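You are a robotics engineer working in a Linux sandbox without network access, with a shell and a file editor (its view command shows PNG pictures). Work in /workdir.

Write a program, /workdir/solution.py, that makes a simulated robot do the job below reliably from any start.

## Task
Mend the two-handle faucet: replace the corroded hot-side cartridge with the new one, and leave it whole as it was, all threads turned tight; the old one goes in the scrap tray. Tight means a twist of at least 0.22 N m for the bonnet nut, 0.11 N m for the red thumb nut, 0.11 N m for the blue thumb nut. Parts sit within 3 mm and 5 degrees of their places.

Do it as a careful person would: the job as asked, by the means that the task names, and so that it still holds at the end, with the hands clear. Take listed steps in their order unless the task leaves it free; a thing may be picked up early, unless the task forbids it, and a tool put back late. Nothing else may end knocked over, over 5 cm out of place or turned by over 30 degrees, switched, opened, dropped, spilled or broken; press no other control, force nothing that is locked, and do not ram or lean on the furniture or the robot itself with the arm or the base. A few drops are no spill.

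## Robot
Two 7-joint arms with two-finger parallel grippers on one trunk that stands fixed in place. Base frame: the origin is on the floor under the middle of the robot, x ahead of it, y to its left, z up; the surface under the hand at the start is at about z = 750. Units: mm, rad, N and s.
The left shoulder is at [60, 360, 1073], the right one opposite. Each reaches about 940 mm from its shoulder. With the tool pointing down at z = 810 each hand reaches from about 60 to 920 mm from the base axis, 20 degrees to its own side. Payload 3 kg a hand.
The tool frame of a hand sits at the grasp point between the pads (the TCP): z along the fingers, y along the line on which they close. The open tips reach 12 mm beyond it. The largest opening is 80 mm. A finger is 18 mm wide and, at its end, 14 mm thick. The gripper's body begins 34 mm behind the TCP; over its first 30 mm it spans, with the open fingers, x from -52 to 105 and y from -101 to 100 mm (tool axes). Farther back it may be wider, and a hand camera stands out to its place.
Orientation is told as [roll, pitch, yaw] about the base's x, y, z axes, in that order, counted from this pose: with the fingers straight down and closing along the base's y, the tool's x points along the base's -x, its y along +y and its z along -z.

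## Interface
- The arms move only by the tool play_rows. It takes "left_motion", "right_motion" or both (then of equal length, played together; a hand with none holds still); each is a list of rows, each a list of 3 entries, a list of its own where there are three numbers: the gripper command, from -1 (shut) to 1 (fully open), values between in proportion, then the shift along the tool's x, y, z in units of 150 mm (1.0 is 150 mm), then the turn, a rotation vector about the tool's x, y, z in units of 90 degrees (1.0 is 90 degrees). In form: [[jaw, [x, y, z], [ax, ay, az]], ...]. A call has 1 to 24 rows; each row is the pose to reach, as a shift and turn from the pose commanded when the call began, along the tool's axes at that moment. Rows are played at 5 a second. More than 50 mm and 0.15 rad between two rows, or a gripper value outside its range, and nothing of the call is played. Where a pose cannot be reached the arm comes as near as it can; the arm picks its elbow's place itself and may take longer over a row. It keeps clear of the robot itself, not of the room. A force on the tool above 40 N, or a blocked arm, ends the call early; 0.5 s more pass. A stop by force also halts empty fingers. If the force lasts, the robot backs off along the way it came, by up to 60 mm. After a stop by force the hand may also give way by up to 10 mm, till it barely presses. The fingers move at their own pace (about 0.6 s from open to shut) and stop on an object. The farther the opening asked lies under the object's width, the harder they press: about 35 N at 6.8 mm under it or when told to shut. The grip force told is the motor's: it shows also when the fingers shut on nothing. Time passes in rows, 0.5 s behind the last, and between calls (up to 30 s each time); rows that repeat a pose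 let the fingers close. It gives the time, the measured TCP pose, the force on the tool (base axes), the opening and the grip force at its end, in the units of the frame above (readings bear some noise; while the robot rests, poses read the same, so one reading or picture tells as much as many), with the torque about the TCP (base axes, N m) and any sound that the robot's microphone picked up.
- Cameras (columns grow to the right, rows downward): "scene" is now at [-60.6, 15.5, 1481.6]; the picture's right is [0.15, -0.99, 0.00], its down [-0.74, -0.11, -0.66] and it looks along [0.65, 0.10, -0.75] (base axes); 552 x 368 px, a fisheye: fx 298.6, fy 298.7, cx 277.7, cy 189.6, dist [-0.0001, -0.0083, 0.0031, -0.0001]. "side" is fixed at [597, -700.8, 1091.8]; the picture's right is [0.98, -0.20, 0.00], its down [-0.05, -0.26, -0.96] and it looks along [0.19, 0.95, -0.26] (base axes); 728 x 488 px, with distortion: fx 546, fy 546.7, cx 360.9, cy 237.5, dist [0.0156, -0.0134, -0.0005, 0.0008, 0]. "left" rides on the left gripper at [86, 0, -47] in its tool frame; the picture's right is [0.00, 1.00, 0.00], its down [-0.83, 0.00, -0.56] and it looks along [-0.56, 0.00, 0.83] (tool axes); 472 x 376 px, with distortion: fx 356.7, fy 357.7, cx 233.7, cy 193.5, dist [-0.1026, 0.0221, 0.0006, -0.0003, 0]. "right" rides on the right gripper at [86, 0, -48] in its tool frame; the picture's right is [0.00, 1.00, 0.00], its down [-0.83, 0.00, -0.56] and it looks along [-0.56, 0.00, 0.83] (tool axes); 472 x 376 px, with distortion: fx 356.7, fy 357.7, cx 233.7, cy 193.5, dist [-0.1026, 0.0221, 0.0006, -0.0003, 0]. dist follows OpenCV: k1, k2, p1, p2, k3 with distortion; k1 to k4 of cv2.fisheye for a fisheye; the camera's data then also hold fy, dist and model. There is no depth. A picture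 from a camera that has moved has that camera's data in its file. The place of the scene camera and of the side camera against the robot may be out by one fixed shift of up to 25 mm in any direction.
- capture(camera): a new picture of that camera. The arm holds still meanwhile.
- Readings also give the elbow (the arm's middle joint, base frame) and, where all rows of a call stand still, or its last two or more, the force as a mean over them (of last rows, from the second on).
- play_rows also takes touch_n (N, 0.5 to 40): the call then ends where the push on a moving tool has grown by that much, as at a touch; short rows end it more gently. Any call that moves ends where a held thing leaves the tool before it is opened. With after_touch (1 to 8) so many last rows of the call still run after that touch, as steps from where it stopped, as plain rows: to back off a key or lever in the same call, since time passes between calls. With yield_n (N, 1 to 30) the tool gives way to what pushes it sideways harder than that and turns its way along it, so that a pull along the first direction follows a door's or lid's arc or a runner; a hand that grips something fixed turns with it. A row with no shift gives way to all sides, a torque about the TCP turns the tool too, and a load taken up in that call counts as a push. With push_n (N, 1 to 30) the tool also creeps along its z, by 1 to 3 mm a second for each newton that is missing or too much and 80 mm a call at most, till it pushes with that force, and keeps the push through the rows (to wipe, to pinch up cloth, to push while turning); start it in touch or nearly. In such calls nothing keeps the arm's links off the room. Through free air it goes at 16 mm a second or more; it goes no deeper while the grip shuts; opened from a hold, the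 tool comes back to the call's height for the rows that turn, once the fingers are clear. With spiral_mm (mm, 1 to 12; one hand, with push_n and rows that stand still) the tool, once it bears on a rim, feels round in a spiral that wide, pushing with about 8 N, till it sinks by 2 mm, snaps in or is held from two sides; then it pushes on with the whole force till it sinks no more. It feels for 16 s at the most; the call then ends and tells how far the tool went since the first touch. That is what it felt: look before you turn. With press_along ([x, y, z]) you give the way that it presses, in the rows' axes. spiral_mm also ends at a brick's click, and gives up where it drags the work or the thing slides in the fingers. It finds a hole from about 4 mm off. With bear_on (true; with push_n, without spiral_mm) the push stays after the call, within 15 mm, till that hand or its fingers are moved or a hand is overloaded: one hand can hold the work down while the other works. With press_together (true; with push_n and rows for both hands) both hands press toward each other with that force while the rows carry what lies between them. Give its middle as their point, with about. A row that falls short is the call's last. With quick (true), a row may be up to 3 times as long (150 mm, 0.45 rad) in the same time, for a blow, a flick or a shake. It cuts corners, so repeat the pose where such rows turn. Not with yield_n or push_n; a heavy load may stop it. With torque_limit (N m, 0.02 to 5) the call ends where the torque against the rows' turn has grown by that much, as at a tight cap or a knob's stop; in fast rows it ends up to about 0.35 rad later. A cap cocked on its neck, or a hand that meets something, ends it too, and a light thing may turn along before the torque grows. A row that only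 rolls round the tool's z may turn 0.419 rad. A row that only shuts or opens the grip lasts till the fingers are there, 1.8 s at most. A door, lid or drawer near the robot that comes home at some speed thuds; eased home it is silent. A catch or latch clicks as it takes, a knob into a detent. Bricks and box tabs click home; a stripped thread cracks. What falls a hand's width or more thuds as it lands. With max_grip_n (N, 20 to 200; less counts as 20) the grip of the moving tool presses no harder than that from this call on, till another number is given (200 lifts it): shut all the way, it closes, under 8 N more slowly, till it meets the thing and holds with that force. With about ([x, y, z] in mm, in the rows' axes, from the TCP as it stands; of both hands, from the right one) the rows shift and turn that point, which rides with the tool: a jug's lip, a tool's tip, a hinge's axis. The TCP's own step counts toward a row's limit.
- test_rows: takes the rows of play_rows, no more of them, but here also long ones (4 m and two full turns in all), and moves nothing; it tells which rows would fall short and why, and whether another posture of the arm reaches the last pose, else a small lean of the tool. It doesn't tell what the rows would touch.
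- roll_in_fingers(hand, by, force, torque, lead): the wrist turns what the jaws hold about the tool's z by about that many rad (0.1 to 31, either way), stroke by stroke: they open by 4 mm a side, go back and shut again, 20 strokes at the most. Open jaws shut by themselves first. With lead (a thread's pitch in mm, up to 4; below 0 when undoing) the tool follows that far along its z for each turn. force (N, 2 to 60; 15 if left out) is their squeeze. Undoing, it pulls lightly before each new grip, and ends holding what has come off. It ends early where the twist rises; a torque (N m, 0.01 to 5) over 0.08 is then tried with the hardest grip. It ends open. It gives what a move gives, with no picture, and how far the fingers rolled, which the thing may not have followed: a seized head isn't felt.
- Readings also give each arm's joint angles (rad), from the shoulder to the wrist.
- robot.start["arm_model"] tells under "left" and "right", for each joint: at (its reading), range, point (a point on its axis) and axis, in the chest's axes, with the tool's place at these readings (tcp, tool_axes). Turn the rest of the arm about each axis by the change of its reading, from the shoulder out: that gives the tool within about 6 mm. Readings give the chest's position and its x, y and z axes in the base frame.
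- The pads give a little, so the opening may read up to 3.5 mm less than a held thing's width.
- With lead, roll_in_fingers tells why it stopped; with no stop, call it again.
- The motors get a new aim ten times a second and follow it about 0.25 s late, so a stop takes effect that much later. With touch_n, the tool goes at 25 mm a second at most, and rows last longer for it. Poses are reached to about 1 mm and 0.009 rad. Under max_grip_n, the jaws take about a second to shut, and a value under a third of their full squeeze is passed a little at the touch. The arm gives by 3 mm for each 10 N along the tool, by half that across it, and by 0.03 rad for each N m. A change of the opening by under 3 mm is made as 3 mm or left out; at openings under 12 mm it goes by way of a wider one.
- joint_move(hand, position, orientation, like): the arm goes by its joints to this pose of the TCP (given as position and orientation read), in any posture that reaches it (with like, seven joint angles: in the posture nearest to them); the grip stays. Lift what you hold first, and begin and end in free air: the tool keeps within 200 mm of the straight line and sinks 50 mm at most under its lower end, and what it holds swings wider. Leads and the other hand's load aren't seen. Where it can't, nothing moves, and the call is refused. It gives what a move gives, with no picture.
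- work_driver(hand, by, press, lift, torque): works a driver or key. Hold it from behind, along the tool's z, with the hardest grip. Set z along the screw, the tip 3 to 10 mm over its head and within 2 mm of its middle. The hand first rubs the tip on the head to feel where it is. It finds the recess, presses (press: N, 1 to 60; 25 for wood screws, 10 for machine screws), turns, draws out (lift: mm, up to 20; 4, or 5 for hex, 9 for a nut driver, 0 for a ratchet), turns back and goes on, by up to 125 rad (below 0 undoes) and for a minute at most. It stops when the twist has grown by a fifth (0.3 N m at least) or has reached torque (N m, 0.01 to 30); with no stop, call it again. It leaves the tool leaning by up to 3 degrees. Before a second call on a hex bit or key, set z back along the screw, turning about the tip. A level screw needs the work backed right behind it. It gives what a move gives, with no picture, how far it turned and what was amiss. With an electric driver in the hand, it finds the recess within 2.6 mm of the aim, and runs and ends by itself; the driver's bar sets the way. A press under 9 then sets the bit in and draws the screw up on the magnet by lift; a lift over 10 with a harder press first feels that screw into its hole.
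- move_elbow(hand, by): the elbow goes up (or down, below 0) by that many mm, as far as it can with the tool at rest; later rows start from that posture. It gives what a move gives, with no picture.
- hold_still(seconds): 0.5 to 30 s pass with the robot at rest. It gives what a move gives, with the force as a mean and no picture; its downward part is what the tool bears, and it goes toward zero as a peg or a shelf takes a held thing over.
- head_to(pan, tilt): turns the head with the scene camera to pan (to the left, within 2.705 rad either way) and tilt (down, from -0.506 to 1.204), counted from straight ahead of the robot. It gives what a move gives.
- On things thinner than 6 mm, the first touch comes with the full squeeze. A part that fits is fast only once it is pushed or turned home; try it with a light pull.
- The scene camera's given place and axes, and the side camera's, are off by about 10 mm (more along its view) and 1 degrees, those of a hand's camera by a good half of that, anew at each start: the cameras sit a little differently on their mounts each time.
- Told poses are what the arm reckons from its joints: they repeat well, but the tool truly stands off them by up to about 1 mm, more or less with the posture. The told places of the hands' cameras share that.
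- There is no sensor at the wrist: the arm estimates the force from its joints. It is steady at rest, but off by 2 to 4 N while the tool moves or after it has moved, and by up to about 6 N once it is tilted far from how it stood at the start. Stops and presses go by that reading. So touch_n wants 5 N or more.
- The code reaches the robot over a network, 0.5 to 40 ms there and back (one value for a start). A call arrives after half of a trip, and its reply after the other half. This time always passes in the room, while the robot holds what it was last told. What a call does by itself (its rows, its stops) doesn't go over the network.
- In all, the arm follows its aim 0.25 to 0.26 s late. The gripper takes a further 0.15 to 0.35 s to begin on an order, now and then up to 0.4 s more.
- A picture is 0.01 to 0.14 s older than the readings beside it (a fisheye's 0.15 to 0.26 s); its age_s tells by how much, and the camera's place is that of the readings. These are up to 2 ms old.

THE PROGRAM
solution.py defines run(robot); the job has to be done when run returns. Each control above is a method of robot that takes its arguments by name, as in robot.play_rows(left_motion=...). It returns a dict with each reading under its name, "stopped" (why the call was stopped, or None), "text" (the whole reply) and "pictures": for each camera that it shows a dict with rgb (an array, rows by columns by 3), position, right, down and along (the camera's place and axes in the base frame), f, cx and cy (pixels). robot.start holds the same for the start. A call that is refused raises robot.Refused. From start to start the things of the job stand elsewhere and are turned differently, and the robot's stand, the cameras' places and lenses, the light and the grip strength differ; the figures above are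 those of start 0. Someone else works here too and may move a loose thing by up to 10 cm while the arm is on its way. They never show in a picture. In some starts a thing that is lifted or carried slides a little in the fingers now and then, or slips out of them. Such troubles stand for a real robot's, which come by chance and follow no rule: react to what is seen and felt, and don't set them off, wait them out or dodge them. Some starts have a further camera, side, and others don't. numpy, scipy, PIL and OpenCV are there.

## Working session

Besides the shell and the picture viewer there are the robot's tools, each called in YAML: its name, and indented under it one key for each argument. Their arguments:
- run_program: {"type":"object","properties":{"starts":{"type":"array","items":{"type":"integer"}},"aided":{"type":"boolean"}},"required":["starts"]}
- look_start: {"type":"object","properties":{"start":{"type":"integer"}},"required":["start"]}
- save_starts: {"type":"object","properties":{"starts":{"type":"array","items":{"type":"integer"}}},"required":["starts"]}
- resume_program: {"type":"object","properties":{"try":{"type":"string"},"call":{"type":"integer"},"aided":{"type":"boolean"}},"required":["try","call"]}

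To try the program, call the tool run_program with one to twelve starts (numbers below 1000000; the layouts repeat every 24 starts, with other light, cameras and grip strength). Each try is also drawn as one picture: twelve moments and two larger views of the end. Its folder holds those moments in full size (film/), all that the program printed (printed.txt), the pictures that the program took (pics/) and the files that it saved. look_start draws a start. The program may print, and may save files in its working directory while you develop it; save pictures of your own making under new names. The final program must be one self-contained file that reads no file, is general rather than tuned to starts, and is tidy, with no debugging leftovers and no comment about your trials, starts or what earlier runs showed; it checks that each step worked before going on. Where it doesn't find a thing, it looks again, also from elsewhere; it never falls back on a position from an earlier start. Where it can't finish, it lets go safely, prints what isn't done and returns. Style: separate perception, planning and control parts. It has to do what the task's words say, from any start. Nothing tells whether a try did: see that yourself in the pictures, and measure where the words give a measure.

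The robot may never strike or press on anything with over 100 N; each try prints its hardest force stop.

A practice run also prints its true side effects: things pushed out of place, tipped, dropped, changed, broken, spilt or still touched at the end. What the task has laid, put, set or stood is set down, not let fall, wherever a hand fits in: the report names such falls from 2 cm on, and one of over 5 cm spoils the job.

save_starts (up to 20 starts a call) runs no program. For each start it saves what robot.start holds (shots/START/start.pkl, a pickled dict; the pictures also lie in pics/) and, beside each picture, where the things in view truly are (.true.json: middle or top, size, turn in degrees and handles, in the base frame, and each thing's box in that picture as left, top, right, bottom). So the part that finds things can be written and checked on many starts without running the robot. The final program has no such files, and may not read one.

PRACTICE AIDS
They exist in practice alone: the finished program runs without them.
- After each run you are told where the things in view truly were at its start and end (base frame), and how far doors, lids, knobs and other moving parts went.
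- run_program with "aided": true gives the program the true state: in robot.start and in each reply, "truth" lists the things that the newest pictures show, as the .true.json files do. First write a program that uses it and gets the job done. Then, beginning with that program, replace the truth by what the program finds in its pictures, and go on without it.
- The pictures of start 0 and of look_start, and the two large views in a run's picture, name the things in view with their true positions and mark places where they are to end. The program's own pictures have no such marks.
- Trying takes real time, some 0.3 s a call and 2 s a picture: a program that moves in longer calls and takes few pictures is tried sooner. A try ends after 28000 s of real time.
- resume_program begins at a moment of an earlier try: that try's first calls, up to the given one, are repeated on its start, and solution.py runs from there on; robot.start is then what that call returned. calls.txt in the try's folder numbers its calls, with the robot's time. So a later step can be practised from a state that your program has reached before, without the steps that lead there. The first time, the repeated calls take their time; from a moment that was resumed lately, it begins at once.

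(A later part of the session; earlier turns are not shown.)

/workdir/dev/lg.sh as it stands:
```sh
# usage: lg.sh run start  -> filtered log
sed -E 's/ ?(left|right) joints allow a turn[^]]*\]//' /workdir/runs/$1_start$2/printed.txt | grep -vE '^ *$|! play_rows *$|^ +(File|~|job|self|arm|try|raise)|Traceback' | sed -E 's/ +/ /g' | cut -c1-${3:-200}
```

run_program:
  starts: [1,2,4,5,6,8,11,13,14,17,20,22]
  aided: true

```text
start 1: the program ran to its end; ended at 784 s after 614 calls; force stops 0; side effects: none; picture: runs/013_start1/film.png
truly, at the start (base frame, mm): two-handle faucet middle [730.0, 60.0, 816.0], turned -90.0 degrees; new cartridge middle [746.0, 286.0, 790.0], turned -5.0 degrees; trim cover middle [773.0, 162.0, 818.0], turned -90.0 degrees; faucet handle middle [773.0, 162.0, 852.0], turned -90.0 degrees; trim cover middle [773.0, -42.0, 818.0], turned -90.0 degrees; faucet handle middle [773.0, -42.0, 852.0], turned -90.0 degrees; red thumb nut middle [773.0, 162.0, 874.0], turned -90.0 degrees; blue thumb nut middle [773.0, -42.0, 874.0], turned -90.0 degrees; scrap tray inside top [740.0, -180.0, 754.0], turned -90.0 degrees; spares dish middle [746.0, 286.0, 757.0], turned -95.0 degrees; scrap tray middle [740.0, -180.0, 761.0], turned -90.0 degrees
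truly, at the end (base frame, mm): two-handle faucet middle [717.0, 26.0, 826.0], turned -96.0 degrees; new cartridge middle [770.0, 124.0, 841.0], turned -12.0 degrees; trim cover middle [770.0, 122.0, 822.0], turned -97.0 degrees; faucet handle middle [770.0, 125.0, 855.0], turned -98.0 degrees; trim cover middle [748.0, -78.0, 838.0], turned -95.0 degrees; faucet handle middle [748.0, -76.0, 871.0], turned -96.0 degrees; red thumb nut middle [771.0, 127.0, 877.0], turned 117.0 degrees; blue thumb nut middle [748.0, -75.0, 893.0], turned -113.0 degrees; corroded hot-side cartridge middle [734.0, -181.0, 790.0], turned -75.0 degrees; scrap tray inside top [738.0, -181.0, 754.0], turned -90.0 degrees; scrap tray middle [738.0, -181.0, 761.0], turned -90.0 degrees; faucet leaflet middle [1055.0, 54.0, 883.0], turned -85.0 degrees; spares dish middle [746.0, 286.0, 757.0], turned -95.0 degrees
truly, parts that move: brown carton back bottom flap turns from 90 (shut) to 0 (open) degrees: 0 at the start, 0 to 0 on the way, 0 at the end; brown carton front bottom flap turns from 90 (shut) to 0 (open) degrees: 0 at the start, 0 to 0 on the way, 0 at the end; brown carton left bottom flap turns from 90 (shut) to 0 (open) degrees: 0 at the start, 0 to 0 on the way, 0 at the end

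start 2: the program ran to its end; ended at 749 s after 574 calls; force stops 1, the hardest at 40 N; side effects: none; picture: runs/013_start2/film.png
truly, at the start (base frame, mm): two-handle faucet middle [730.0, 60.0, 816.0], turned -90.0 degrees; new cartridge middle [771.0, 292.0, 790.0], turned -1.0 degrees; trim cover middle [773.0, 162.0, 818.0], turned -90.0 degrees; faucet handle middle [773.0, 162.0, 852.0], turned -90.0 degrees; trim cover middle [773.0, -42.0, 818.0], turned -90.0 degrees; faucet handle middle [773.0, -42.0, 852.0], turned -90.0 degrees; red thumb nut middle [773.0, 162.0, 874.0], turned -90.0 degrees; blue thumb nut middle [773.0, -42.0, 874.0], turned -90.0 degrees; scrap tray inside top [740.0, -180.0, 754.0], turned -90.0 degrees; scrap tray middle [740.0, -180.0, 761.0], turned -90.0 degrees
truly, at the end (base frame, mm): two-handle faucet middle [733.0, 92.0, 821.0], turned -91.0 degrees; new cartridge middle [778.0, 192.0, 848.0], turned -2.0 degrees; trim cover middle [778.0, 192.0, 828.0], turned -90.0 degrees; faucet handle middle [777.0, 191.0, 862.0], turned -91.0 degrees; trim cover middle [774.0, -10.0, 820.0], turned -91.0 degrees; faucet handle middle [774.0, -12.0, 854.0], turned -91.0 degrees; red thumb nut middle [778.0, 190.0, 884.0], turned 146.0 degrees; blue thumb nut middle [774.0, -13.0, 876.0], turned -91.0 degrees; corroded hot-side cartridge middle [734.0, -177.0, 790.0], turned -75.0 degrees; scrap tray inside top [740.0, -180.0, 754.0], turned -90.0 degrees; spares dish middle [771.0, 292.0, 757.0], turned -91.0 degrees; faucet leaflet middle [1075.0, 50.0, 883.0], turned -98.0 degrees; scrap tray middle [740.0, -180.0, 761.0], turned -90.0 degrees
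truly, parts that move: brown carton back bottom flap turns from 90 (shut) to 0 (open) degrees: 0 at the start, 0 to 0 on the way, 0 at the end; brown carton front bottom flap turns from 90 (shut) to 0 (open) degrees: 0 at the start, 0 to 0 on the way, 0 at the end; brown carton left bottom flap turns from 90 (shut) to 0 (open) degrees: 0 at the start, 0 to 0 on the way, 0 at the end

start 4: the program ran to its end; ended at 30 s after 28 calls; force stops 0; side effects: none; picture: runs/013_start4/film.png
truly, at the start (base frame, mm): two-handle faucet middle [730.0, 60.0, 816.0], turned -90.0 degrees; new cartridge middle [760.0, 301.0, 790.0], turned -31.0 degrees; trim cover middle [773.0, 162.0, 818.0], turned -90.0 degrees; faucet handle middle [773.0, 162.0, 852.0], turned -90.0 degrees; trim cover middle [773.0, -42.0, 818.0], turned -90.0 degrees; faucet handle middle [773.0, -42.0, 852.0], turned -90.0 degrees; red thumb nut middle [773.0, 162.0, 874.0], turned -90.0 degrees; blue thumb nut middle [773.0, -42.0, 874.0], turned -90.0 degrees; scrap tray inside top [740.0, -180.0, 754.0], turned -90.0 degrees; scrap tray middle [740.0, -180.0, 761.0], turned -90.0 degrees; spares dish middle [760.0, 301.0, 757.0], turned -121.0 degrees
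truly, at the end (base frame, mm): two-handle faucet middle [730.0, 60.0, 816.0], turned -90.0 degrees; new cartridge middle [760.0, 301.0, 790.0], turned -31.0 degrees; trim cover middle [773.0, 162.0, 818.0], turned -90.0 degrees; faucet handle middle [773.0, 162.0, 852.0], turned -90.0 degrees; trim cover middle [773.0, -42.0, 818.0], turned -90.0 degrees; faucet handle middle [773.0, -42.0, 852.0], turned -90.0 degrees; red thumb nut middle [773.0, 162.0, 874.0], turned -90.0 degrees; blue thumb nut middle [773.0, -42.0, 874.0], turned -90.0 degrees; scrap tray inside top [740.0, -180.0, 754.0], turned -90.0 degrees
truly, parts that move: brown carton back bottom flap turns from 90 (shut) to 0 (open) degrees: 0 at the start, 0 to 0 on the way, 0 at the end

start 5: the program ran to its end; ended at 743 s after 558 calls; force stops 1, the hardest at 40 N; side effects: none; picture: runs/013_start5/film.png
truly, at the start (base frame, mm): two-handle faucet middle [730.0, 110.0, 816.0], turned -90.0 degrees; new cartridge middle [771.0, 354.0, 790.0], turned -15.0 degrees; trim cover middle [773.0, 212.0, 818.0], turned -90.0 degrees; faucet handle middle [773.0, 212.0, 852.0], turned -90.0 degrees; trim cover middle [773.0, 8.0, 818.0], turned -90.0 degrees; faucet handle middle [773.0, 8.0, 852.0], turned -90.0 degrees; red thumb nut middle [773.0, 212.0, 874.0], turned -90.0 degrees; blue thumb nut middle [773.0, 8.0, 874.0], turned -90.0 degrees; scrap tray inside top [740.0, -130.0, 754.0], turned -90.0 degrees; scrap tray middle [740.0, -130.0, 761.0], turned -90.0 degrees; spares dish middle [771.0, 354.0, 757.0], turned -105.0 degrees
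truly, at the end (base frame, mm): two-handle faucet middle [720.0, 181.0, 823.0], turned -87.0 degrees; new cartridge middle [758.0, 282.0, 851.0], turned -12.0 degrees; trim cover middle [758.0, 283.0, 831.0], turned -93.0 degrees; faucet handle middle [758.0, 282.0, 865.0], turned -89.0 degrees; trim cover middle [767.0, 81.0, 821.0], turned -81.0 degrees; faucet handle middle [767.0, 79.0, 855.0], turned -87.0 degrees; red thumb nut middle [757.0, 281.0, 887.0], turned 129.0 degrees; blue thumb nut middle [767.0, 78.0, 877.0], turned -87.0 degrees; corroded hot-side cartridge middle [730.0, -131.0, 790.0], turned -71.0 degrees; scrap tray inside top [740.0, -130.0, 754.0], turned -90.0 degrees; spares dish middle [763.0, 356.0, 757.0], turned -104.0 degrees; faucet leaflet middle [1058.0, 76.0, 883.0], turned -92.0 degrees
truly, parts that move: brown carton back bottom flap turns from 90 (shut) to 0 (open) degrees: 0 at the start, 0 to 0 on the way, 0 at the end; brown carton front bottom flap turns from 90 (shut) to 0 (open) degrees: 0 at the start, 0 to 0 on the way, 0 at the end; brown carton left bottom flap turns from 90 (shut) to 0 (open) degrees: 0 at the start, 0 to 0 on the way, 0 at the end

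start 6: the program ran to its end; ended at 382 s after 276 calls; force stops 0; side effects: tap core hot is still touched; picture: runs/013_start6/film.png
truly, at the start (base frame, mm): two-handle faucet middle [730.0, 60.0, 816.0], turned -90.0 degrees; new cartridge middle [766.0, 306.0, 790.0], turned -3.0 degrees; trim cover middle [773.0, 162.0, 818.0], turned -90.0 degrees; faucet handle middle [773.0, 162.0, 852.0], turned -90.0 degrees; trim cover middle [773.0, -42.0, 818.0], turned -90.0 degrees; faucet handle middle [773.0, -42.0, 852.0], turned -90.0 degrees; red thumb nut middle [773.0, 162.0, 874.0], turned -90.0 degrees; blue thumb nut middle [773.0, -42.0, 874.0], turned -90.0 degrees; scrap tray inside top [740.0, -180.0, 754.0], turned -90.0 degrees; scrap tray middle [740.0, -180.0, 761.0], turned -90.0 degrees
truly, at the end (base frame, mm): two-handle faucet middle [730.0, 61.0, 816.0], turned -90.0 degrees; new cartridge middle [840.0, 175.0, 939.0], turned -12.0 degrees; trim cover middle [593.0, 263.0, 766.0], turned -86.0 degrees; faucet handle middle [654.0, 202.0, 763.0], turned -90.0 degrees; trim cover middle [773.0, -40.0, 818.0], turned -90.0 degrees; faucet handle middle [773.0, -41.0, 852.0], turned -90.0 degrees; bonnet nut middle [624.0, 323.0, 759.0], turned -105.0 degrees; red thumb nut middle [594.0, 200.0, 758.0], turned 100.0 degrees; blue thumb nut middle [773.0, -41.0, 874.0], turned -90.0 degrees; corroded hot-side cartridge middle [735.0, -180.0, 790.0], turned -76.0 degrees; scrap tray inside top [740.0, -180.0, 754.0], turned -90.0 degrees; spares dish middle [766.0, 306.0, 757.0], turned -93.0 degrees; faucet leaflet middle [1061.0, 37.0, 883.0], turned -85.0 degrees; scrap tray middle [740.0, -180.0, 761.0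], turned -90.0 degrees
truly, parts that move: brown carton back bottom flap turns from 90 (shut) to 0 (open) degrees: 0 at the start, 0 to 0 on the way, 0 at the end; brown carton front bottom flap turns from 90 (shut) to 0 (open) degrees: 0 at the start, 0 to 0 on the way, 0 at the end; brown carton left bottom flap turns from 90 (shut) to 0 (open) degrees: 0 at the start, 0 to 0 on the way, 0 at the end

start 8: the program ran to its end; ended at 349 s after 245 calls; force stops 0; side effects: tap core worn was dropped, not set down; picture: runs/013_start8/film.png
truly, at the start (base frame, mm): two-handle faucet middle [730.0, 10.0, 816.0], turned -90.0 degrees; new cartridge middle [752.0, 248.0, 790.0], turned 7.0 degrees; trim cover middle [773.0, 112.0, 818.0], turned -90.0 degrees; faucet handle middle [773.0, 112.0, 852.0], turned -90.0 degrees; trim cover middle [773.0, -92.0, 818.0], turned -90.0 degrees; faucet handle middle [773.0, -92.0, 852.0], turned -90.0 degrees; red thumb nut middle [773.0, 112.0, 874.0], turned -90.0 degrees; blue thumb nut middle [773.0, -92.0, 874.0], turned -90.0 degrees; scrap tray inside top [740.0, -230.0, 754.0], turned -90.0 degrees; spares dish middle [752.0, 248.0, 757.0], turned -83.0 degrees; scrap tray middle [740.0, -230.0, 761.0], turned -90.0 degrees
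truly, at the end (base frame, mm): two-handle faucet middle [731.0, 10.0, 816.0], turned -90.0 degrees; new cartridge middle [752.0, 248.0, 790.0], turned 7.0 degrees; trim cover middle [593.0, 211.0, 766.0], turned -90.0 degrees; faucet handle middle [653.0, 150.0, 763.0], turned -90.0 degrees; trim cover middle [773.0, -91.0, 818.0], turned -90.0 degrees; faucet handle middle [773.0, -91.0, 852.0], turned -90.0 degrees; bonnet nut middle [593.0, 281.0, 759.0], turned -104.0 degrees; red thumb nut middle [621.0, 76.0, 758.0], turned 103.0 degrees; blue thumb nut middle [773.0, -91.0, 874.0], turned -90.0 degrees; corroded hot-side cartridge middle [592.0, -204.0, 759.0], turned 163.0 degrees; scrap tray inside top [740.0, -230.0, 754.0], turned -90.0 degrees
truly, parts that move: brown carton back bottom flap turns from 90 (shut) to 0 (open) degrees: 0 at the start, 0 to 0 on the way, 0 at the end; brown carton front bottom flap turns from 90 (shut) to 0 (open) degrees: 0 at the start, 0 to 0 on the way, 0 at the end; brown carton left bottom flap turns from 90 (shut) to 0 (open) degrees: 0 at the start, 0 to 0 on the way, 0 at the end

start 11: the program ran to its end; ended at 792 s after 584 calls; force stops 0; side effects: none; picture: runs/013_start11/film.png
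truly, at the start (base frame, mm): two-handle faucet middle [730.0, 160.0, 816.0], turned -90.0 degrees; new cartridge middle [758.0, 413.0, 790.0], turned -32.0 degrees; trim cover middle [773.0, 262.0, 818.0], turned -90.0 degrees; faucet handle middle [773.0, 262.0, 852.0], turned -90.0 degrees; trim cover middle [773.0, 58.0, 818.0], turned -90.0 degrees; faucet handle middle [773.0, 58.0, 852.0], turned -90.0 degrees; red thumb nut middle [773.0, 262.0, 874.0], turned -90.0 degrees; blue thumb nut middle [773.0, 58.0, 874.0], turned -90.0 degrees; scrap tray inside top [740.0, -80.0, 754.0], turned -90.0 degrees; scrap tray middle [740.0, -80.0, 761.0], turned -90.0 degrees; spares dish middle [758.0, 413.0, 757.0], turned -122.0 degrees
truly, at the end (base frame, mm): two-handle faucet middle [729.0, 166.0, 816.0], turned -90.0 degrees; new cartridge middle [773.0, 266.0, 838.0], turned -34.0 degrees; trim cover middle [773.0, 266.0, 818.0], turned -90.0 degrees; faucet handle middle [774.0, 267.0, 852.0], turned -92.0 degrees; trim cover middle [772.0, 64.0, 818.0], turned -90.0 degrees; faucet handle middle [771.0, 64.0, 852.0], turned -90.0 degrees; red thumb nut middle [773.0, 267.0, 874.0], turned 128.0 degrees; blue thumb nut middle [771.0, 64.0, 874.0], turned -90.0 degrees; corroded hot-side cartridge middle [734.0, -84.0, 790.0], turned -68.0 degrees; scrap tray inside top [740.0, -80.0, 754.0], turned -90.0 degrees; spares dish middle [758.0, 413.0, 757.0], turned -122.0 degrees; faucet leaflet middle [1101.0, 136.0, 883.0], turned -89.0 degrees; scrap tray middle [740.0, -80.0, 761.0], turned -90.0 degrees
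truly, parts that move: brown carton back bottom flap turns from 90 (shut) to 0 (open) degrees: 0 at the start, 0 to 0 on the way, 0 at the end; brown carton front bottom flap turns from 90 (shut) to 0 (open) degrees: 0 at the start, 0 to 0 on the way, 0 at the end; brown carton left bottom flap turns from 90 (shut) to 0 (open) degrees: 0 at the start, 0 to 0 on the way, 0 at the end

start 13: the program ran to its end; ended at 754 s after 562 calls; force stops 1, the hardest at 40 N; side effects: none; picture: runs/013_start13/film.png
truly, at the start (base frame, mm): two-handle faucet middle [730.0, 60.0, 816.0], turned -90.0 degrees; new cartridge middle [764.0, 313.0, 790.0], turned 19.0 degrees; trim cover middle [773.0, 162.0, 818.0], turned -90.0 degrees; faucet handle middle [773.0, 162.0, 852.0], turned -90.0 degrees; trim cover middle [773.0, -42.0, 818.0], turned -90.0 degrees; faucet handle middle [773.0, -42.0, 852.0], turned -90.0 degrees; red thumb nut middle [773.0, 162.0, 874.0], turned -90.0 degrees; blue thumb nut middle [773.0, -42.0, 874.0], turned -90.0 degrees; scrap tray inside top [740.0, -180.0, 754.0], turned -90.0 degrees; spares dish middle [764.0, 313.0, 757.0], turned -71.0 degrees; scrap tray middle [740.0, -180.0, 761.0], turned -90.0 degrees
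truly, at the end (base frame, mm): two-handle faucet middle [728.0, 90.0, 816.0], turned -91.0 degrees; new cartridge middle [773.0, 191.0, 838.0], turned 17.0 degrees; trim cover middle [773.0, 190.0, 818.0], turned -92.0 degrees; faucet handle middle [773.0, 190.0, 852.0], turned -120.0 degrees; trim cover middle [768.0, -13.0, 818.0], turned -91.0 degrees; faucet handle middle [768.0, -13.0, 852.0], turned -91.0 degrees; red thumb nut middle [773.0, 191.0, 874.0], turned 133.0 degrees; blue thumb nut middle [768.0, -13.0, 874.0], turned -91.0 degrees; corroded hot-side cartridge middle [737.0, -180.0, 790.0], turned -75.0 degrees; scrap tray inside top [740.0, -180.0, 754.0], turned -90.0 degrees; spares dish middle [764.0, 313.0, 757.0], turned -71.0 degrees; faucet leaflet middle [1063.0, 28.0, 883.0], turned -86.0 degrees; scrap tray middle [740.0, -180.0, 761.0], turned -90.0 degrees
truly, parts that move: brown carton back bottom flap turns from 90 (shut) to 0 (open) degrees: 0 at the start, 0 to 0 on the way, 0 at the end; brown carton front bottom flap turns from 90 (shut) to 0 (open) degrees: 0 at the start, 0 to 0 on the way, 0 at the end; brown carton left bottom flap turns from 90 (shut) to 0 (open) degrees: 0 at the start, 0 to 0 on the way, 0 at the end

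start 14: the program ran to its end; ended at 651 s after 492 calls; force stops 0; side effects: none; picture: runs/013_start14/film.png
truly, at the start (base frame, mm): two-handle faucet middle [730.0, 60.0, 816.0], turned -90.0 degrees; new cartridge middle [750.0, 315.0, 790.0], turned 4.0 degrees; trim cover middle [773.0, 162.0, 818.0], turned -90.0 degrees; faucet handle middle [773.0, 162.0, 852.0], turned -90.0 degrees; trim cover middle [773.0, -42.0, 818.0], turned -90.0 degrees; faucet handle middle [773.0, -42.0, 852.0], turned -90.0 degrees; red thumb nut middle [773.0, 162.0, 874.0], turned -90.0 degrees; blue thumb nut middle [773.0, -42.0, 874.0], turned -90.0 degrees; scrap tray inside top [740.0, -180.0, 754.0], turned -90.0 degrees; scrap tray middle [740.0, -180.0, 761.0], turned -90.0 degrees; spares dish middle [750.0, 315.0, 757.0], turned -86.0 degrees
truly, at the end (base frame, mm): two-handle faucet middle [729.0, 61.0, 816.0], turned -89.0 degrees; new cartridge middle [771.0, 163.0, 838.0], turned 4.0 degrees; trim cover middle [771.0, 163.0, 818.0], turned -90.0 degrees; faucet handle middle [653.0, 199.0, 763.0], turned -91.0 degrees; trim cover middle [773.0, -40.0, 818.0], turned -90.0 degrees; faucet handle middle [773.0, -40.0, 852.0], turned -89.0 degrees; red thumb nut middle [592.0, 200.0, 758.0], turned 99.0 degrees; blue thumb nut middle [773.0, -40.0, 874.0], turned -89.0 degrees; corroded hot-side cartridge middle [735.0, -181.0, 790.0], turned -74.0 degrees; scrap tray inside top [740.0, -180.0, 754.0], turned -90.0 degrees
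truly, parts that move: brown carton back bottom flap turns from 90 (shut) to 0 (open) degrees: 0 at the start, 0 to 0 on the way, 0 at the end; brown carton right bottom flap turns from 90 (shut) to 0 (open) degrees: -0 at the start, -0 to -0 on the way, -0 at the end; brown carton front bottom flap turns from 90 (shut) to 0 (open) degrees: 0 at the start, 0 to 0 on the way, 0 at the end; brown carton left bottom flap turns from 90 (shut) to 0 (open) degrees: 0 at the start, 0 to 0 on the way, 0 at the end

start 17: the program ran to its end; ended at 795 s after 604 calls; force stops 0; side effects: none; picture: runs/013_start17/film.png
truly, at the start (base frame, mm): two-handle faucet middle [730.0, 60.0, 816.0], turned -90.0 degrees; new cartridge middle [754.0, 308.0, 790.0], turned 11.0 degrees; trim cover middle [773.0, 162.0, 818.0], turned -90.0 degrees; faucet handle middle [773.0, 162.0, 852.0], turned -90.0 degrees; trim cover middle [773.0, -42.0, 818.0], turned -90.0 degrees; faucet handle middle [773.0, -42.0, 852.0], turned -90.0 degrees; red thumb nut middle [773.0, 162.0, 874.0], turned -90.0 degrees; blue thumb nut middle [773.0, -42.0, 874.0], turned -90.0 degrees; scrap tray inside top [740.0, -180.0, 754.0], turned -90.0 degrees; spares dish middle [754.0, 308.0, 757.0], turned -79.0 degrees; scrap tray middle [740.0, -180.0, 761.0], turned -90.0 degrees
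truly, at the end (base frame, mm): two-handle faucet middle [729.0, 65.0, 816.0], turned -91.0 degrees; new cartridge middle [774.0, 165.0, 838.0], turned 10.0 degrees; trim cover middle [775.0, 165.0, 818.0], turned -90.0 degrees; faucet handle middle [775.0, 166.0, 852.0], turned -92.0 degrees; trim cover middle [771.0, -37.0, 818.0], turned -91.0 degrees; faucet handle middle [770.0, -37.0, 852.0], turned -91.0 degrees; red thumb nut middle [774.0, 166.0, 874.0], turned 140.0 degrees; blue thumb nut middle [770.0, -37.0, 874.0], turned -105.0 degrees; corroded hot-side cartridge middle [736.0, -181.0, 790.0], turned -76.0 degrees; scrap tray inside top [740.0, -180.0, 754.0], turned -90.0 degrees; scrap tray middle [740.0, -180.0, 761.0], turned -90.0 degrees; faucet leaflet middle [1074.0, 30.0, 883.0], turned -83.0 degrees
truly, parts that move: brown carton back bottom flap turns from 90 (shut) to 0 (open) degrees: 0 at the start, 0 to 0 on the way, 0 at the end; brown carton front bottom flap turns from 90 (shut) to 0 (open) degrees: 0 at the start, 0 to 0 on the way, 0 at the end; brown carton left bottom flap turns from 90 (shut) to 0 (open) degrees: 0 at the start, 0 to 0 on the way, 0 at the end

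start 20: the program ran to its end; ended at 745 s after 576 calls; force stops 1, the hardest at 40 N; side effects: none; picture: runs/013_start20/film.png
truly, at the start (base frame, mm): two-handle faucet middle [730.0, 60.0, 816.0], turned -90.0 degrees; new cartridge middle [770.0, 306.0, 790.0], turned -8.0 degrees; trim cover middle [773.0, 162.0, 818.0], turned -90.0 degrees; faucet handle middle [773.0, 162.0, 852.0], turned -90.0 degrees; trim cover middle [773.0, -42.0, 818.0], turned -90.0 degrees; faucet handle middle [773.0, -42.0, 852.0], turned -90.0 degrees; red thumb nut middle [773.0, 162.0, 874.0], turned -90.0 degrees; blue thumb nut middle [773.0, -42.0, 874.0], turned -90.0 degrees; scrap tray inside top [740.0, -180.0, 754.0], turned -90.0 degrees; scrap tray middle [740.0, -180.0, 761.0], turned -90.0 degrees; spares dish middle [770.0, 306.0, 757.0], turned -98.0 degrees
truly, at the end (base frame, mm): two-handle faucet middle [729.0, 80.0, 816.0], turned -93.0 degrees; new cartridge middle [776.0, 179.0, 838.0], turned -12.0 degrees; trim cover middle [776.0, 179.0, 818.0], turned -90.0 degrees; faucet handle middle [776.0, 178.0, 852.0], turned -92.0 degrees; trim cover middle [767.0, -24.0, 818.0], turned -93.0 degrees; faucet handle middle [767.0, -24.0, 852.0], turned -93.0 degrees; red thumb nut middle [776.0, 179.0, 874.0], turned 129.0 degrees; blue thumb nut middle [767.0, -24.0, 874.0], turned -92.0 degrees; corroded hot-side cartridge middle [736.0, -180.0, 790.0], turned -75.0 degrees; scrap tray inside top [740.0, -180.0, 754.0], turned -90.0 degrees; spares dish middle [770.0, 306.0, 757.0], turned -98.0 degrees; faucet leaflet middle [1082.0, 29.0, 883.0], turned -93.0 degrees; scrap tray middle [740.0, -180.0, 761.0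], turned -90.0 degrees
truly, parts that move: brown carton back bottom flap turns from 90 (shut) to 0 (open) degrees: 0 at the start, 0 to 0 on the way, 0 at the end; brown carton front bottom flap turns from 90 (shut) to 0 (open) degrees: 0 at the start, 0 to 0 on the way, 0 at the end; brown carton left bottom flap turns from 90 (shut) to 0 (open) degrees: 0 at the start, 0 to 0 on the way, 0 at the end

start 22: the program ran to its end; ended at 807 s after 596 calls; force stops 0; side effects: none; picture: runs/013_start22/film.png
truly, at the start (base frame, mm): two-handle faucet middle [730.0, -40.0, 816.0], turned -90.0 degrees; new cartridge middle [766.0, 205.0, 790.0], turned -1.0 degrees; trim cover middle [773.0, 62.0, 818.0], turned -90.0 degrees; faucet handle middle [773.0, 62.0, 852.0], turned -90.0 degrees; trim cover middle [773.0, -142.0, 818.0], turned -90.0 degrees; faucet handle middle [773.0, -142.0, 852.0], turned -90.0 degrees; red thumb nut middle [773.0, 62.0, 874.0], turned -90.0 degrees; blue thumb nut middle [773.0, -142.0, 874.0], turned -90.0 degrees; scrap tray inside top [740.0, -280.0, 754.0], turned -90.0 degrees; spares dish middle [766.0, 205.0, 757.0], turned -91.0 degrees
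truly, at the end (base frame, mm): two-handle faucet middle [731.0, -38.0, 816.0], turned -90.0 degrees; new cartridge middle [774.0, 64.0, 838.0], turned 1.0 degrees; trim cover middle [775.0, 63.0, 818.0], turned -91.0 degrees; faucet handle middle [775.0, 63.0, 852.0], turned -90.0 degrees; trim cover middle [774.0, -139.0, 818.0], turned -90.0 degrees; faucet handle middle [773.0, -140.0, 852.0], turned -91.0 degrees; red thumb nut middle [774.0, 64.0, 874.0], turned 154.0 degrees; blue thumb nut middle [773.0, -140.0, 874.0], turned -105.0 degrees; corroded hot-side cartridge middle [732.0, -282.0, 790.0], turned -84.0 degrees; scrap tray inside top [740.0, -280.0, 754.0], turned -90.0 degrees
truly, parts that move: brown carton back bottom flap turns from 90 (shut) to 0 (open) degrees: 0 at the start, 0 to 0 on the way, 0 at the end; brown carton front bottom flap turns from 90 (shut) to 0 (open) degrees: 0 at the start, 0 to 0 on the way, 0 at the end; brown carton left bottom flap turns from 90 (shut) to 0 (open) degrees: 0 at the start, 0 to 0 on the way, 0 at the end
```

```bash
cd /workdir; for s in 1 2 4 5 6 8 11 13 14 17 20 22; do echo "== $s"; bash dev/lg.sh 013 $s 200| grep -E '!| X |Stopped|two-handl' | tail -n +2 | head -12; done
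```

```text
== 1
 725.3 #564 T two-handl(730,62,816 y-90 t0) red thumb(773,163,874 y159 t0)
 737.5 #573 T blue thum(758,-38,874 y-95 t0) two-handl(723,67,816 y-95 t0) new cartr(774,164,838 y-10 t0) trim cove(773,164,818 y-95 t0) faucet ha(774,165,852 y-97 t0) trim cove(758,-37,818 y-94 t0) f
Stopped: the blue thumb nut does not get tight. Not done: make sure that the blue thumb nut is tight.
 782.8 #613 ! play_rows stopped in row 5 (right hand): the held thing left the tool; the commanded pose is now the measured one
 782.8 #613 T blue thum(748,-75,893 y-113 t5) two-handl(717,26,826 y-96 t5) new cartr(770,124,841 y-12 t5) trim cove(770,122,822 y-97 t5) faucet ha(770,125,855 y-98 t5) trim cove(748,-78,838 y-95 t5) 
== 2
 744.8 #571 ! play_rows stopped in row 2 (left hand): the force on the tool passed its limit at 40 N (the readings are from after the stop); the commanded pose is now the measured one
 746.3 #572 X stroke Trouble stopped in row 2 (left hand): the force on the tool passed its limit at 40 N (the readings are from after the stop); the commanded pose is now the measured one
Stopped: stopped in row 2 (left hand): the force on the tool passed its limit at 40 N (the readings are from after the stop); the commanded pose is now the measured one. Not done: fit and tighten the 
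 747.7 #573 ! play_rows stopped in row 4 (left hand): the held thing left the tool; the commanded pose is now the measured one
 747.7 #573 T blue thum(774,-13,876 y-91 t2) two-handl(733,92,821 y-91 t2) new cartr(778,192,848 y-2 t2) trim cove(778,192,828 y-90 t2) faucet ha(777,191,862 y-91 t2) trim cove(774,-10,820 y-91 t2) fa
== 4
Stopped: the views of the left camera disagree. Not done: find the faucet; take off the red thumb nut; take off the handle; take off the trim cover; take off the bonnet nut; take out the old cartridge
== 5
 738.3 #555 ! play_rows stopped in row 9 (left hand): the force on the tool passed its limit at 40 N (the readings are from after the stop); the commanded pose is now the measured one
 739.8 #556 X stroke Trouble stopped in row 9 (left hand): the force on the tool passed its limit at 40 N (the readings are from after the stop); the commanded pose is now the measured one
Stopped: stopped in row 9 (left hand): the force on the tool passed its limit at 40 N (the readings are from after the stop); the commanded pose is now the measured one. Not done: fit and tighten the 
 741.5 #557 ! play_rows heard: thud stopped in row 6 (left hand): the held thing left the tool; the commanded pose is now the measured one
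 741.5 #557 T blue thum(767,78,877 y-87 t3) two-handl(720,181,823 y-87 t3) new cartr(758,282,851 y-12 t3) trim cove(758,283,831 y-93 t3) faucet ha(758,282,865 y-89 t3) trim cove(767,81,821 y-81 t3) fa
== 6
 378.4 #273 ! play_rows left hand out of reach, approached as far as the arm can: row 8 (row 8: the arm is stretched; short by 16.0 mm and 0.0 rad)
 379.9 #274 X insert Trouble the left arm cannot reach that far
Stopped: the left arm cannot reach that far. Not done: fit the new cartridge; fit and tighten the bonnet nut; fit the trim cover; fit the handle; fit and tighten the red thumb nut; check the height of
 380.9 #275 ! play_rows left hand out of reach, approached as far as the arm can: row 1 (row 1: the arm is stretched; short by 12.0 mm and 0.0 rad)
== 8
 343.0 #241 ! play_rows stopped in row 4 (right hand): the held thing left the tool; the commanded pose is now the measured one
Stopped: the old cartridge has slipped out of the fingers. Not done: put the old cartridge in the scrap tray; fit the new cartridge; fit and tighten the bonnet nut; fit the trim cover; fit the handle;
== 11
 771.5 #570 T blue thum(773,60,874 y-90 t0) two-handl(731,162,816 y-90 t0) faucet ha(773,60,852 y-90 t0) red thumb(774,263,874 y148 t0)
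Stopped: the red thumb nut does not take on its thread. Not done: fit and tighten the red thumb nut; check the height of the hot side; make sure that the blue thumb nut is tight.
 790.8 #583 ! play_rows stopped in row 3 (left hand): the held thing left the tool; the commanded pose is now the measured one
 790.8 #583 T blue thum(771,64,874 y-90 t0) two-handl(729,166,816 y-90 t0) new cartr(773,266,838 y-34 t0) trim cove(773,266,818 y-90 t0) faucet ha(774,267,852 y-92 t0) trim cove(772,64,818 y-90 t0) fa
== 13
 693.7 #515 ! play_rows the left tool went since the first touch: [-0.1, 0.8, -4.6] stopped in row 3 (left hand): it sank and bears again, or is held from two sides; the commanded pose is now the meas
 749.5 #559 ! play_rows stopped in row 10 (left hand): the force on the tool passed its limit at 40 N (the readings are from after the stop); the commanded pose is now the measured one
 751.1 #560 X stroke Trouble stopped in row 10 (left hand): the force on the tool passed its limit at 40 N (the readings are from after the stop); the commanded pose is now the measured one
Stopped: stopped in row 10 (left hand): the force on the tool passed its limit at 40 N (the readings are from after the stop); the commanded pose is now the measured one. Not done: fit and tighten the
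 752.5 #561 ! play_rows stopped in row 4 (left hand): the held thing left the tool; the commanded pose is now the measured one
 752.5 #561 T blue thum(768,-13,874 y-91 t0) two-handl(728,90,816 y-91 t0) new cartr(773,191,838 y17 t0) trim cove(773,190,818 y-92 t0) faucet ha(773,190,852 y-120 t0) trim cove(768,-13,818 y-91 t0) f
== 14
 437.2 #320 T two-handl(728,60,816 y-89 t0) bonnet nu(770,162,821 y70 t0)
 643.8 #488 ! play_rows stopped in row 2 (left hand): the held thing left the tool; the commanded pose is now the measured one
Stopped: the handle has slipped out of the fingers. Not done: fit the handle; fit and tighten the red thumb nut; check the height of the hot side; make sure that the blue thumb nut is tight.
== 17
 610.2 #456 T two-handl(730,62,816 y-90 t0)
 752.2 #567 T blue thum(770,-37,874 y-91 t0) two-handl(729,65,816 y-91 t0) trim cove(775,165,818 y-90 t0) faucet ha(775,166,852 y-92 t0) trim cove(771,-37,818 y-91 t0) faucet ha(770,-37,852 y-91 t0) r
 795.2 #604 ! play_rows right hand out of reach, approached as far as the arm can: row 5 (row 5: the arm is stretched; short by 26.0 mm and 0.0 rad)
== 20
 676.0 #520 ! play_rows the left tool went since the first touch: [-1.0, 0.9, -4.7] stopped in row 3 (left hand): it sank and bears again, or is held from two sides; the commanded pose is now the meas
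 729.8 #564 T blue thum(765,-40,874 y-93 t0) two-handl(727,64,816 y-93 t0) new cartr(775,163,838 y-12 t0) trim cove(775,162,818 y-93 t0) faucet ha(775,162,852 y-92 t0) trim cove(766,-39,818 y-93 t0) f
 740.6 #573 ! play_rows stopped in row 2 (left hand): the force on the tool passed its limit at 40 N (the readings are from after the stop); the commanded pose is now the measured one
 742.1 #574 X stroke Trouble stopped in row 2 (left hand): the force on the tool passed its limit at 40 N (the readings are from after the stop); the commanded pose is now the measured one
Stopped: stopped in row 2 (left hand): the force on the tool passed its limit at 40 N (the readings are from after the stop); the commanded pose is now the measured one. Not done: fit and tighten the 
 743.3 #575 ! play_rows stopped in row 4 (left hand): the held thing left the tool; the commanded pose is now the measured one
 743.3 #575 T blue thum(767,-24,874 y-92 t0) two-handl(729,80,816 y-93 t0) new cartr(776,179,838 y-12 t0) trim cove(776,179,818 y-90 t0) faucet ha(776,178,852 y-92 t0) trim cove(767,-24,818 y-93 t0) f
== 22
 398.6 #270 ! play_rows the left tool went since the first touch: [-0.4, 3.2, -0.9] stopped in row 3 (left hand): it sank and bears again, or is held from two sides; the commanded pose is now the meas
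 757.8 #558 T two-handl(731,-38,816 y-90 t0) new cartr(774,64,838 y1 t0) faucet ha(773,-140,852 y-90 t0) red thumb(774,64,874 y155 t0)
```

```bash
cd /workdir && bash dev/lg.sh 013 20 190 | grep -A60 'STEP fit and tighten the red'
```

```text
 651.8 #501 STEP fit and tighten the red thumb nut rt=2399
 655.0 #504 best_match S1red [594.3 200.7 750.3] 8 -> ([595.6 201.3 750.3],0.88) p41
 657.1 #507 best_match S1red [595.6 201.3 750.3] 6 -> ([595.4 200.9 750.3],0.92) p42
 659.9 #509 feel L P[595.4 200.9 764.3]y-0 -> True pt=[595.3 201. 764.9] e=[-0.1 0.1 0.6] lead=0.0 gap=35.7 F=[ 0.4 0.9 -0.8] Mz=-0.1
 661.2 #510 close_on L red thumb nut [595.4 200.9 750.3] -0.11 -> True pt=[595.4 201.9 763.9] e=[-0.1 1. -0.4] lead=0.1 gap=21.2 F=[ 0.7 -0.1 -0.1] Mz=-0.09 hang=13.6
 662.1 #511 T red thumb(595,202,779 y101 t0)
 663.4 #512 T red thumb(595,202,934 y101 t0)
 664.7 #513 T red thumb(595,202,934 y-175 t1)
 666.2 #514 T red thumb(774,159,934 y-175 t1)
 666.2 #515 best_match S2white [773.9 160.3 839.3] 8 -> ([774. 160.4 839.3],0.80) p43
 667.0 #516 T red thumb(775,161,934 y-175 t1)
 668.1 #517 T red thumb(774,162,888 y-175 t1)
 669.8 #518 feel L P[774. 160.4 877.9]y84 6.00 -> False pt=[773.9 159.2 887.9] e=[-0.2 -2.2 0.2] lead=0.1 gap=21.2 F=[-0.3 1.6 -0.1] Mz=-0.12
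 669.8 #518 T red thumb(774,159,883 y-175 t1)
 671.0 #519 feel L P[774.1 161.5 877.9]y84 8.00 -> False pt=[774.5 160.1 886.6] e=[ 0.4 -1.3 0. ] lead=0.1 gap=21.2 F=[-0.7 1.1 -1.5] Mz=-0.16
 676.0 #520 ! play_rows the left tool went since the first touch: [-1.0, 0.9, -4.7] stopped in row 3 (left hand): it sank and bears again, or is held from two sides; the commanded pose is no
 676.0 #520 spiral_in L -> None pt=[773.4 161.3 881.9] e=[0. 0. 0.] lead=0.1 gap=21.2 F=[ 0.6 -1.5 0.5] Mz=0.0
 676.0 #520 T faucet ha(773,161,852 y-90 t2) red thumb(773,162,877 y-172 t0)
 677.7 #521 feel L P[773.4 161.3 877.9]y85 8.00 -> False pt=[773.4 161.3 881.8] e=[0. 0. 0.] lead=0.1 gap=21.1 F=[ 0.4 -0.7 0.5] Mz=-0.02
 677.7 #521 insert L red thumb nut handle -> None pt=[773.4 161.3 881.8] e=[0. 0. 0.] lead=0.1 gap=21.1 F=[ 0.4 -0.7 0.5] Mz=-0.02 hang=13.6
 684.5 #528 stroke L -185.62 1.00 -> True pt=[773.6 161.3 881.5] e=[ 0.1 -0. 1.2] lead=0.1 gap=21.1 F=[ 1.3 -0.6 3.7] Mz=-0.14
 684.5 #528 T red thumb(773,162,877 y-82 t0)
 695.9 #537 stroke L -185.62 1.00 -> True pt=[774.5 161. 879.9] e=[0.5 0.6 0.3] lead=0.0 gap=21.1 F=[ 0.5 2.6 -1.5] Mz=-0.16
 695.9 #537 T red thumb(773,162,876 y8 t0)
 707.1 #546 stroke L -185.62 1.00 -> True pt=[774.2 161.1 878.9] e=[0.2 0.7 0.1] lead=0.0 gap=21.1 F=[-1.7 1.1 -1. ] Mz=0.01
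 707.1 #546 T red thumb(773,162,875 y98 t0)
 718.5 #555 stroke L -185.62 1.00 -> True pt=[774.1 160.9 878.4] e=[0.1 0.5 0.3] lead=0.0 gap=21.1 F=[ 2.1 5. -0.1] Mz=0.03
 718.5 #555 T faucet ha(773,161,852 y-87 t0) red thumb(773,162,874 y-172 t0)
 729.8 #564 stroke L -185.62 1.00 -> True pt=[774.9 162.7 878.2] e=[0.9 2.3 0.9] lead=0.0 gap=21.6 F=[3.8 2.1 1.7] Mz=0.15
 729.8 #564 T blue thum(765,-40,874 y-93 t0) two-handl(727,64,816 y-93 t0) new cartr(775,163,838 y-12 t0) trim cove(775,162,818 y-93 t0) faucet ha(775,162,852 y-92 t0) trim cove(766,-39,818 
 740.6 #573 ! play_rows stopped in row 2 (left hand): the force on the tool passed its limit at 40 N (the readings are from after the stop); the commanded pose is now the measured one
 742.1 #574 X stroke Trouble stopped in row 2 (left hand): the force on the tool passed its limit at 40 N (the readings are from after the stop); the commanded pose is now the measured one
Stopped: stopped in row 2 (left hand): the force on the tool passed its limit at 40 N (the readings are from after the stop); the commanded pose is now the measured one. Not done: fit and ti
 743.3 #575 ! play_rows stopped in row 4 (left hand): the held thing left the tool; the commanded pose is now the measured one
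 743.3 #575 T blue thum(767,-24,874 y-92 t0) two-handl(729,80,816 y-93 t0) new cartr(776,179,838 y-12 t0) trim cove(776,179,818 y-90 t0) faucet ha(776,178,852 y-92 t0) trim cove(767,-24,818 
<run_path>.Dropped: the red thumb nut has slipped out of the fingers
<run_path>.Dropped: the red thumb nut has slipped out of the fingers
 744.8 #576 END rt=2861
```

```bash
cd /workdir && ls dev runs/009_start0 | head -60 | tr '\n' ' '; grep -l roll_in runs/*/calls.txt; grep -l roll_in dev/* 2>/dev/null; for s in 1 2 5 11 13 17 22; do echo "== $s"; bash dev/lg.sh 013 $s 170 | grep -A90 'STEP fit and tighten the red' | grep -E 'stroke|red thumb\(' | tail -n +10 | sed -E 's/T .*(red thumb\([^)]*\)).*/\1/; s/pt=.*gap/gap/' | tail -9 | cut -d' ' -f4- | tr '\n' ';'; echo; done
```

```text
dev: base.py build.sh e1.py e2.py e3.py e4.py e5.py e6.py e7.py e8.py hook.py kin.py lg.sh mont.py mz.py per0.py pr.sh t1.py t2.py t3.py t4.py t5.out t5.py t6.py tools.py  runs/009_start0: calls.txt film film.png g0.pkl g1.pkl g2.pkl g3.pkl g4.pkl g5.pkl g6.pkl g7.pkl g8.pkl g9.pkl in_bon.pkl in_fau.pkl in_red.pkl in_tri.pkl pics pk_bon.pkl pk_fau.pkl pk_red.pkl pk_tri.pkl printed.txt solution.py runs/004_start0/calls.txt
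runs/005_start0/calls.txt
runs/010_start2/calls.txt
dev/e2.py
dev/e8.py
== 1
red thumb(774,163,875 y98 t0);stroke L -185.37 1.00 -> True gap=21.2 F=[ 1.1 -2.7 -1.1] Mz=-0.17;red thumb(773,163,874 y-172 t0);stroke L -185.37 1.00 -> True gap=21.1 F=[-0.1 0.2 -0.2] Mz=-0.05;red thumb(773,163,874 y159 t0);stroke L -185.37 1.00 -> False gap=21.4 F=[ 4.5 4.2 -0.2] Mz=0.02;stroke L 24.63 0.00 -> False gap=21.4 F=[1.7 3.8 0.2] Mz=0.04;red thumb(773,164,874 y119 t0);stroke R -5.69 0.00 -> True gap=21.0 F=[-0.7 3.2 -1.9] Mz=0.16;
== 2
stroke L -185.56 1.00 -> True gap=21.3 F=[-0.4 -0.7 -0.4] Mz=0.26;red thumb(773,162,876 y5 t0);stroke L -185.56 1.00 -> True gap=21.3 F=[-1.9 3.1 1.3] Mz=0.25;red thumb(773,162,875 y96 t0);stroke L -185.56 1.00 -> True gap=21.3 F=[-3.4 3.4 -1.2] Mz=0.05;red thumb(773,162,874 y-174 t0);stroke L -185.56 1.00 -> True gap=21.0 F=[-0.9 1.5 0.3] Mz=0.3;red thumb(773,162,874 y157 t0);X stroke Trouble stopped in row 2 (left hand): the force on the tool passed its limit at 40 N (the readings are from after the stop); the commanded pose is no;
== 5
stroke L -181.61 1.00 -> True gap=21.1 F=[-1. 0.1 0.8] Mz=0.15;red thumb(773,212,876 y9 t0);stroke L -181.61 1.00 -> True gap=21.1 F=[-0.1 0.1 0.2] Mz=0.09;red thumb(773,212,875 y99 t0);stroke L -181.61 1.00 -> True gap=21.1 F=[ 0.6 -0.2 1.5] Mz=-0.07;red thumb(773,212,874 y-171 t0);X stroke Trouble stopped in row 9 (left hand): the force on the tool passed its limit at 40 N (the readings are from after the stop); the commanded pose is no;
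== 11
red thumb(774,263,876 y-9 t0);stroke L -177.84 1.00 -> True gap=21.1 F=[-6.3 0.1 1.7] Mz=0.0;red thumb(774,263,875 y80 t0);stroke L -177.84 1.00 -> True gap=21.1 F=[-6.7 -1.2 -1.1] Mz=-0.05;red thumb(774,263,874 y170 t0);stroke L -177.84 1.00 -> True gap=21.4 F=[-1.5 0.7 -0.8] Mz=-0.13;red thumb(774,263,874 y148 t0);stroke L -177.84 1.00 -> True gap=21.4 F=[ 0. 2.9 -1. ] Mz=0.32;red thumb(776,264,874 y128 t0);
== 13
red thumb(773,163,877 y-82 t0);stroke L -185.54 1.00 -> True gap=21.1 F=[0.7 2.2 0.5] Mz=0.21;red thumb(773,163,876 y9 t0);stroke L -185.54 1.00 -> True gap=21.1 F=[0.9 3.1 0.1] Mz=0.04;red thumb(773,163,875 y99 t0);stroke L -185.54 1.00 -> True gap=20.7 F=[0.9 3.9 0.4] Mz=0.06;red thumb(773,163,874 y-169 t0);X stroke Trouble stopped in row 10 (left hand): the force on the tool passed its limit at 40 N (the readings are from after the stop); the commanded pose is n;
== 17
stroke L -185.29 1.00 -> True gap=21.3 F=[-5.6 -3.7 0.8] Mz=-0.1;red thumb(773,163,875 y97 t0);stroke L -185.29 1.00 -> True gap=21.3 F=[-8.9 -4.1 0.4] Mz=0.06;red thumb(774,163,874 y-173 t0);stroke L -185.29 1.00 -> True gap=21.3 F=[-0.3 -3.4 -0.9] Mz=0.13;red thumb(774,164,874 y163 t0);stroke L -185.29 1.00 -> False gap=21.3 F=[ 1.5 -1.4 -3.6] Mz=0.19;stroke L 24.71 0.00 -> False gap=20.7 F=[-4.9 1.3 0.8] Mz=0.1;stroke R -5.66 0.00 -> False gap=21.0 F=[0.2 3.7 1.3] Mz=0.31;
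== 22
red thumb(773,63,876 y2 t0);stroke L -192.58 1.00 -> True gap=21.1 F=[-4.3 -0.7 -0.9] Mz=0.03;red thumb(774,63,875 y91 t0);stroke L -192.58 1.00 -> True gap=21.1 F=[-4. -0.9 -1.4] Mz=0.15;red thumb(774,63,874 y-179 t0);stroke L -192.58 1.00 -> False gap=21.1 F=[ 0.2 -0.1 -1.6] Mz=0.18;red thumb(774,64,874 y155 t0);stroke L 17.42 0.00 -> False gap=21.4 F=[ 1.3 -0.1 -3.4] Mz=0.24;stroke R -12.89 0.00 -> False gap=21.4 F=[-1.4 2.4 1.8] Mz=0.09;
```

```bash
cd /workdir && for s in 1 2 5 11 13 14 17 20 22; do echo "== $s"; bash dev/lg.sh 013 $s 170 | awk '/STEP fit and tighten the bonnet/{f=1} /STEP fit the trim/{f=0} f' | grep -E 'stroke|bonnet nu\(' | sed -E 's/T .*bonnet nu\([0-9]*,[0-9]*,([^)]*) t.\).*/\1/; s/pt=.*gap=([0-9.]*).*/\1/; s/stroke L [0-9.]* //' | tail -10 | cut -d' ' -f4- | tr '\n' ';'; echo; done
```

```text
== 1
1.50 -> True 34.6;818 y10;1.50 -> True 34.6;818 y-50;1.50 -> True 35.8;817 y-96;1.50 -> False 35.6;817 y-99;0.00 -> False 35.3;817 y-101;
== 2
818 y70;1.50 -> True 34.6;818 y10;1.50 -> True 34.6;818 y-50;1.50 -> True 35.3;817 y-92;1.50 -> False 35.3;0.00 -> False 35.3;817 y-98;
== 5
818 y70;1.50 -> True 34.7;818 y10;1.50 -> True 34.7;818 y-50;1.50 -> True 35.5;817 y-96;1.50 -> False 35.5;0.00 -> False 35.5;817 y-98;
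== 11
1.50 -> True 34.7;818 y131;1.50 -> True 34.7;818 y71;1.50 -> True 35.9;817 y27;1.50 -> False 35.5;817 y25;0.00 -> False 35.5;817 y22;
== 13
1.50 -> True 34.7;818 y10;1.50 -> True 34.7;818 y-50;1.50 -> True 35.7;817 y-93;1.50 -> False 35.7;817 y-95;0.00 -> False 35.4;817 y-98;
== 14
818 y70;1.50 -> True 34.5;818 y10;1.50 -> True 34.5;818 y-50;1.50 -> True 35.4;817 y-93;1.50 -> False 35.6;0.00 -> False 35.4;817 y-98;
== 17
1.50 -> True 34.5;818 y70;1.50 -> True 34.5;818 y10;1.50 -> True 34.5;818 y-50;1.50 -> True 35.7;817 y-96;1.50 -> False 35.4;0.00 -> False 35.4;
== 20
818 y70;1.50 -> True 34.7;818 y10;1.50 -> True 34.7;818 y-50;1.50 -> True 35.5;817 y-97;1.50 -> False 35.5;0.00 -> False 35.0;817 y-103;
== 22
1.50 -> True 34.7;818 y10;1.50 -> True 34.7;818 y-50;1.50 -> True 35.7;817 y-94;1.50 -> False 35.7;817 y-96;0.00 -> False 35.4;817 y-98;
```

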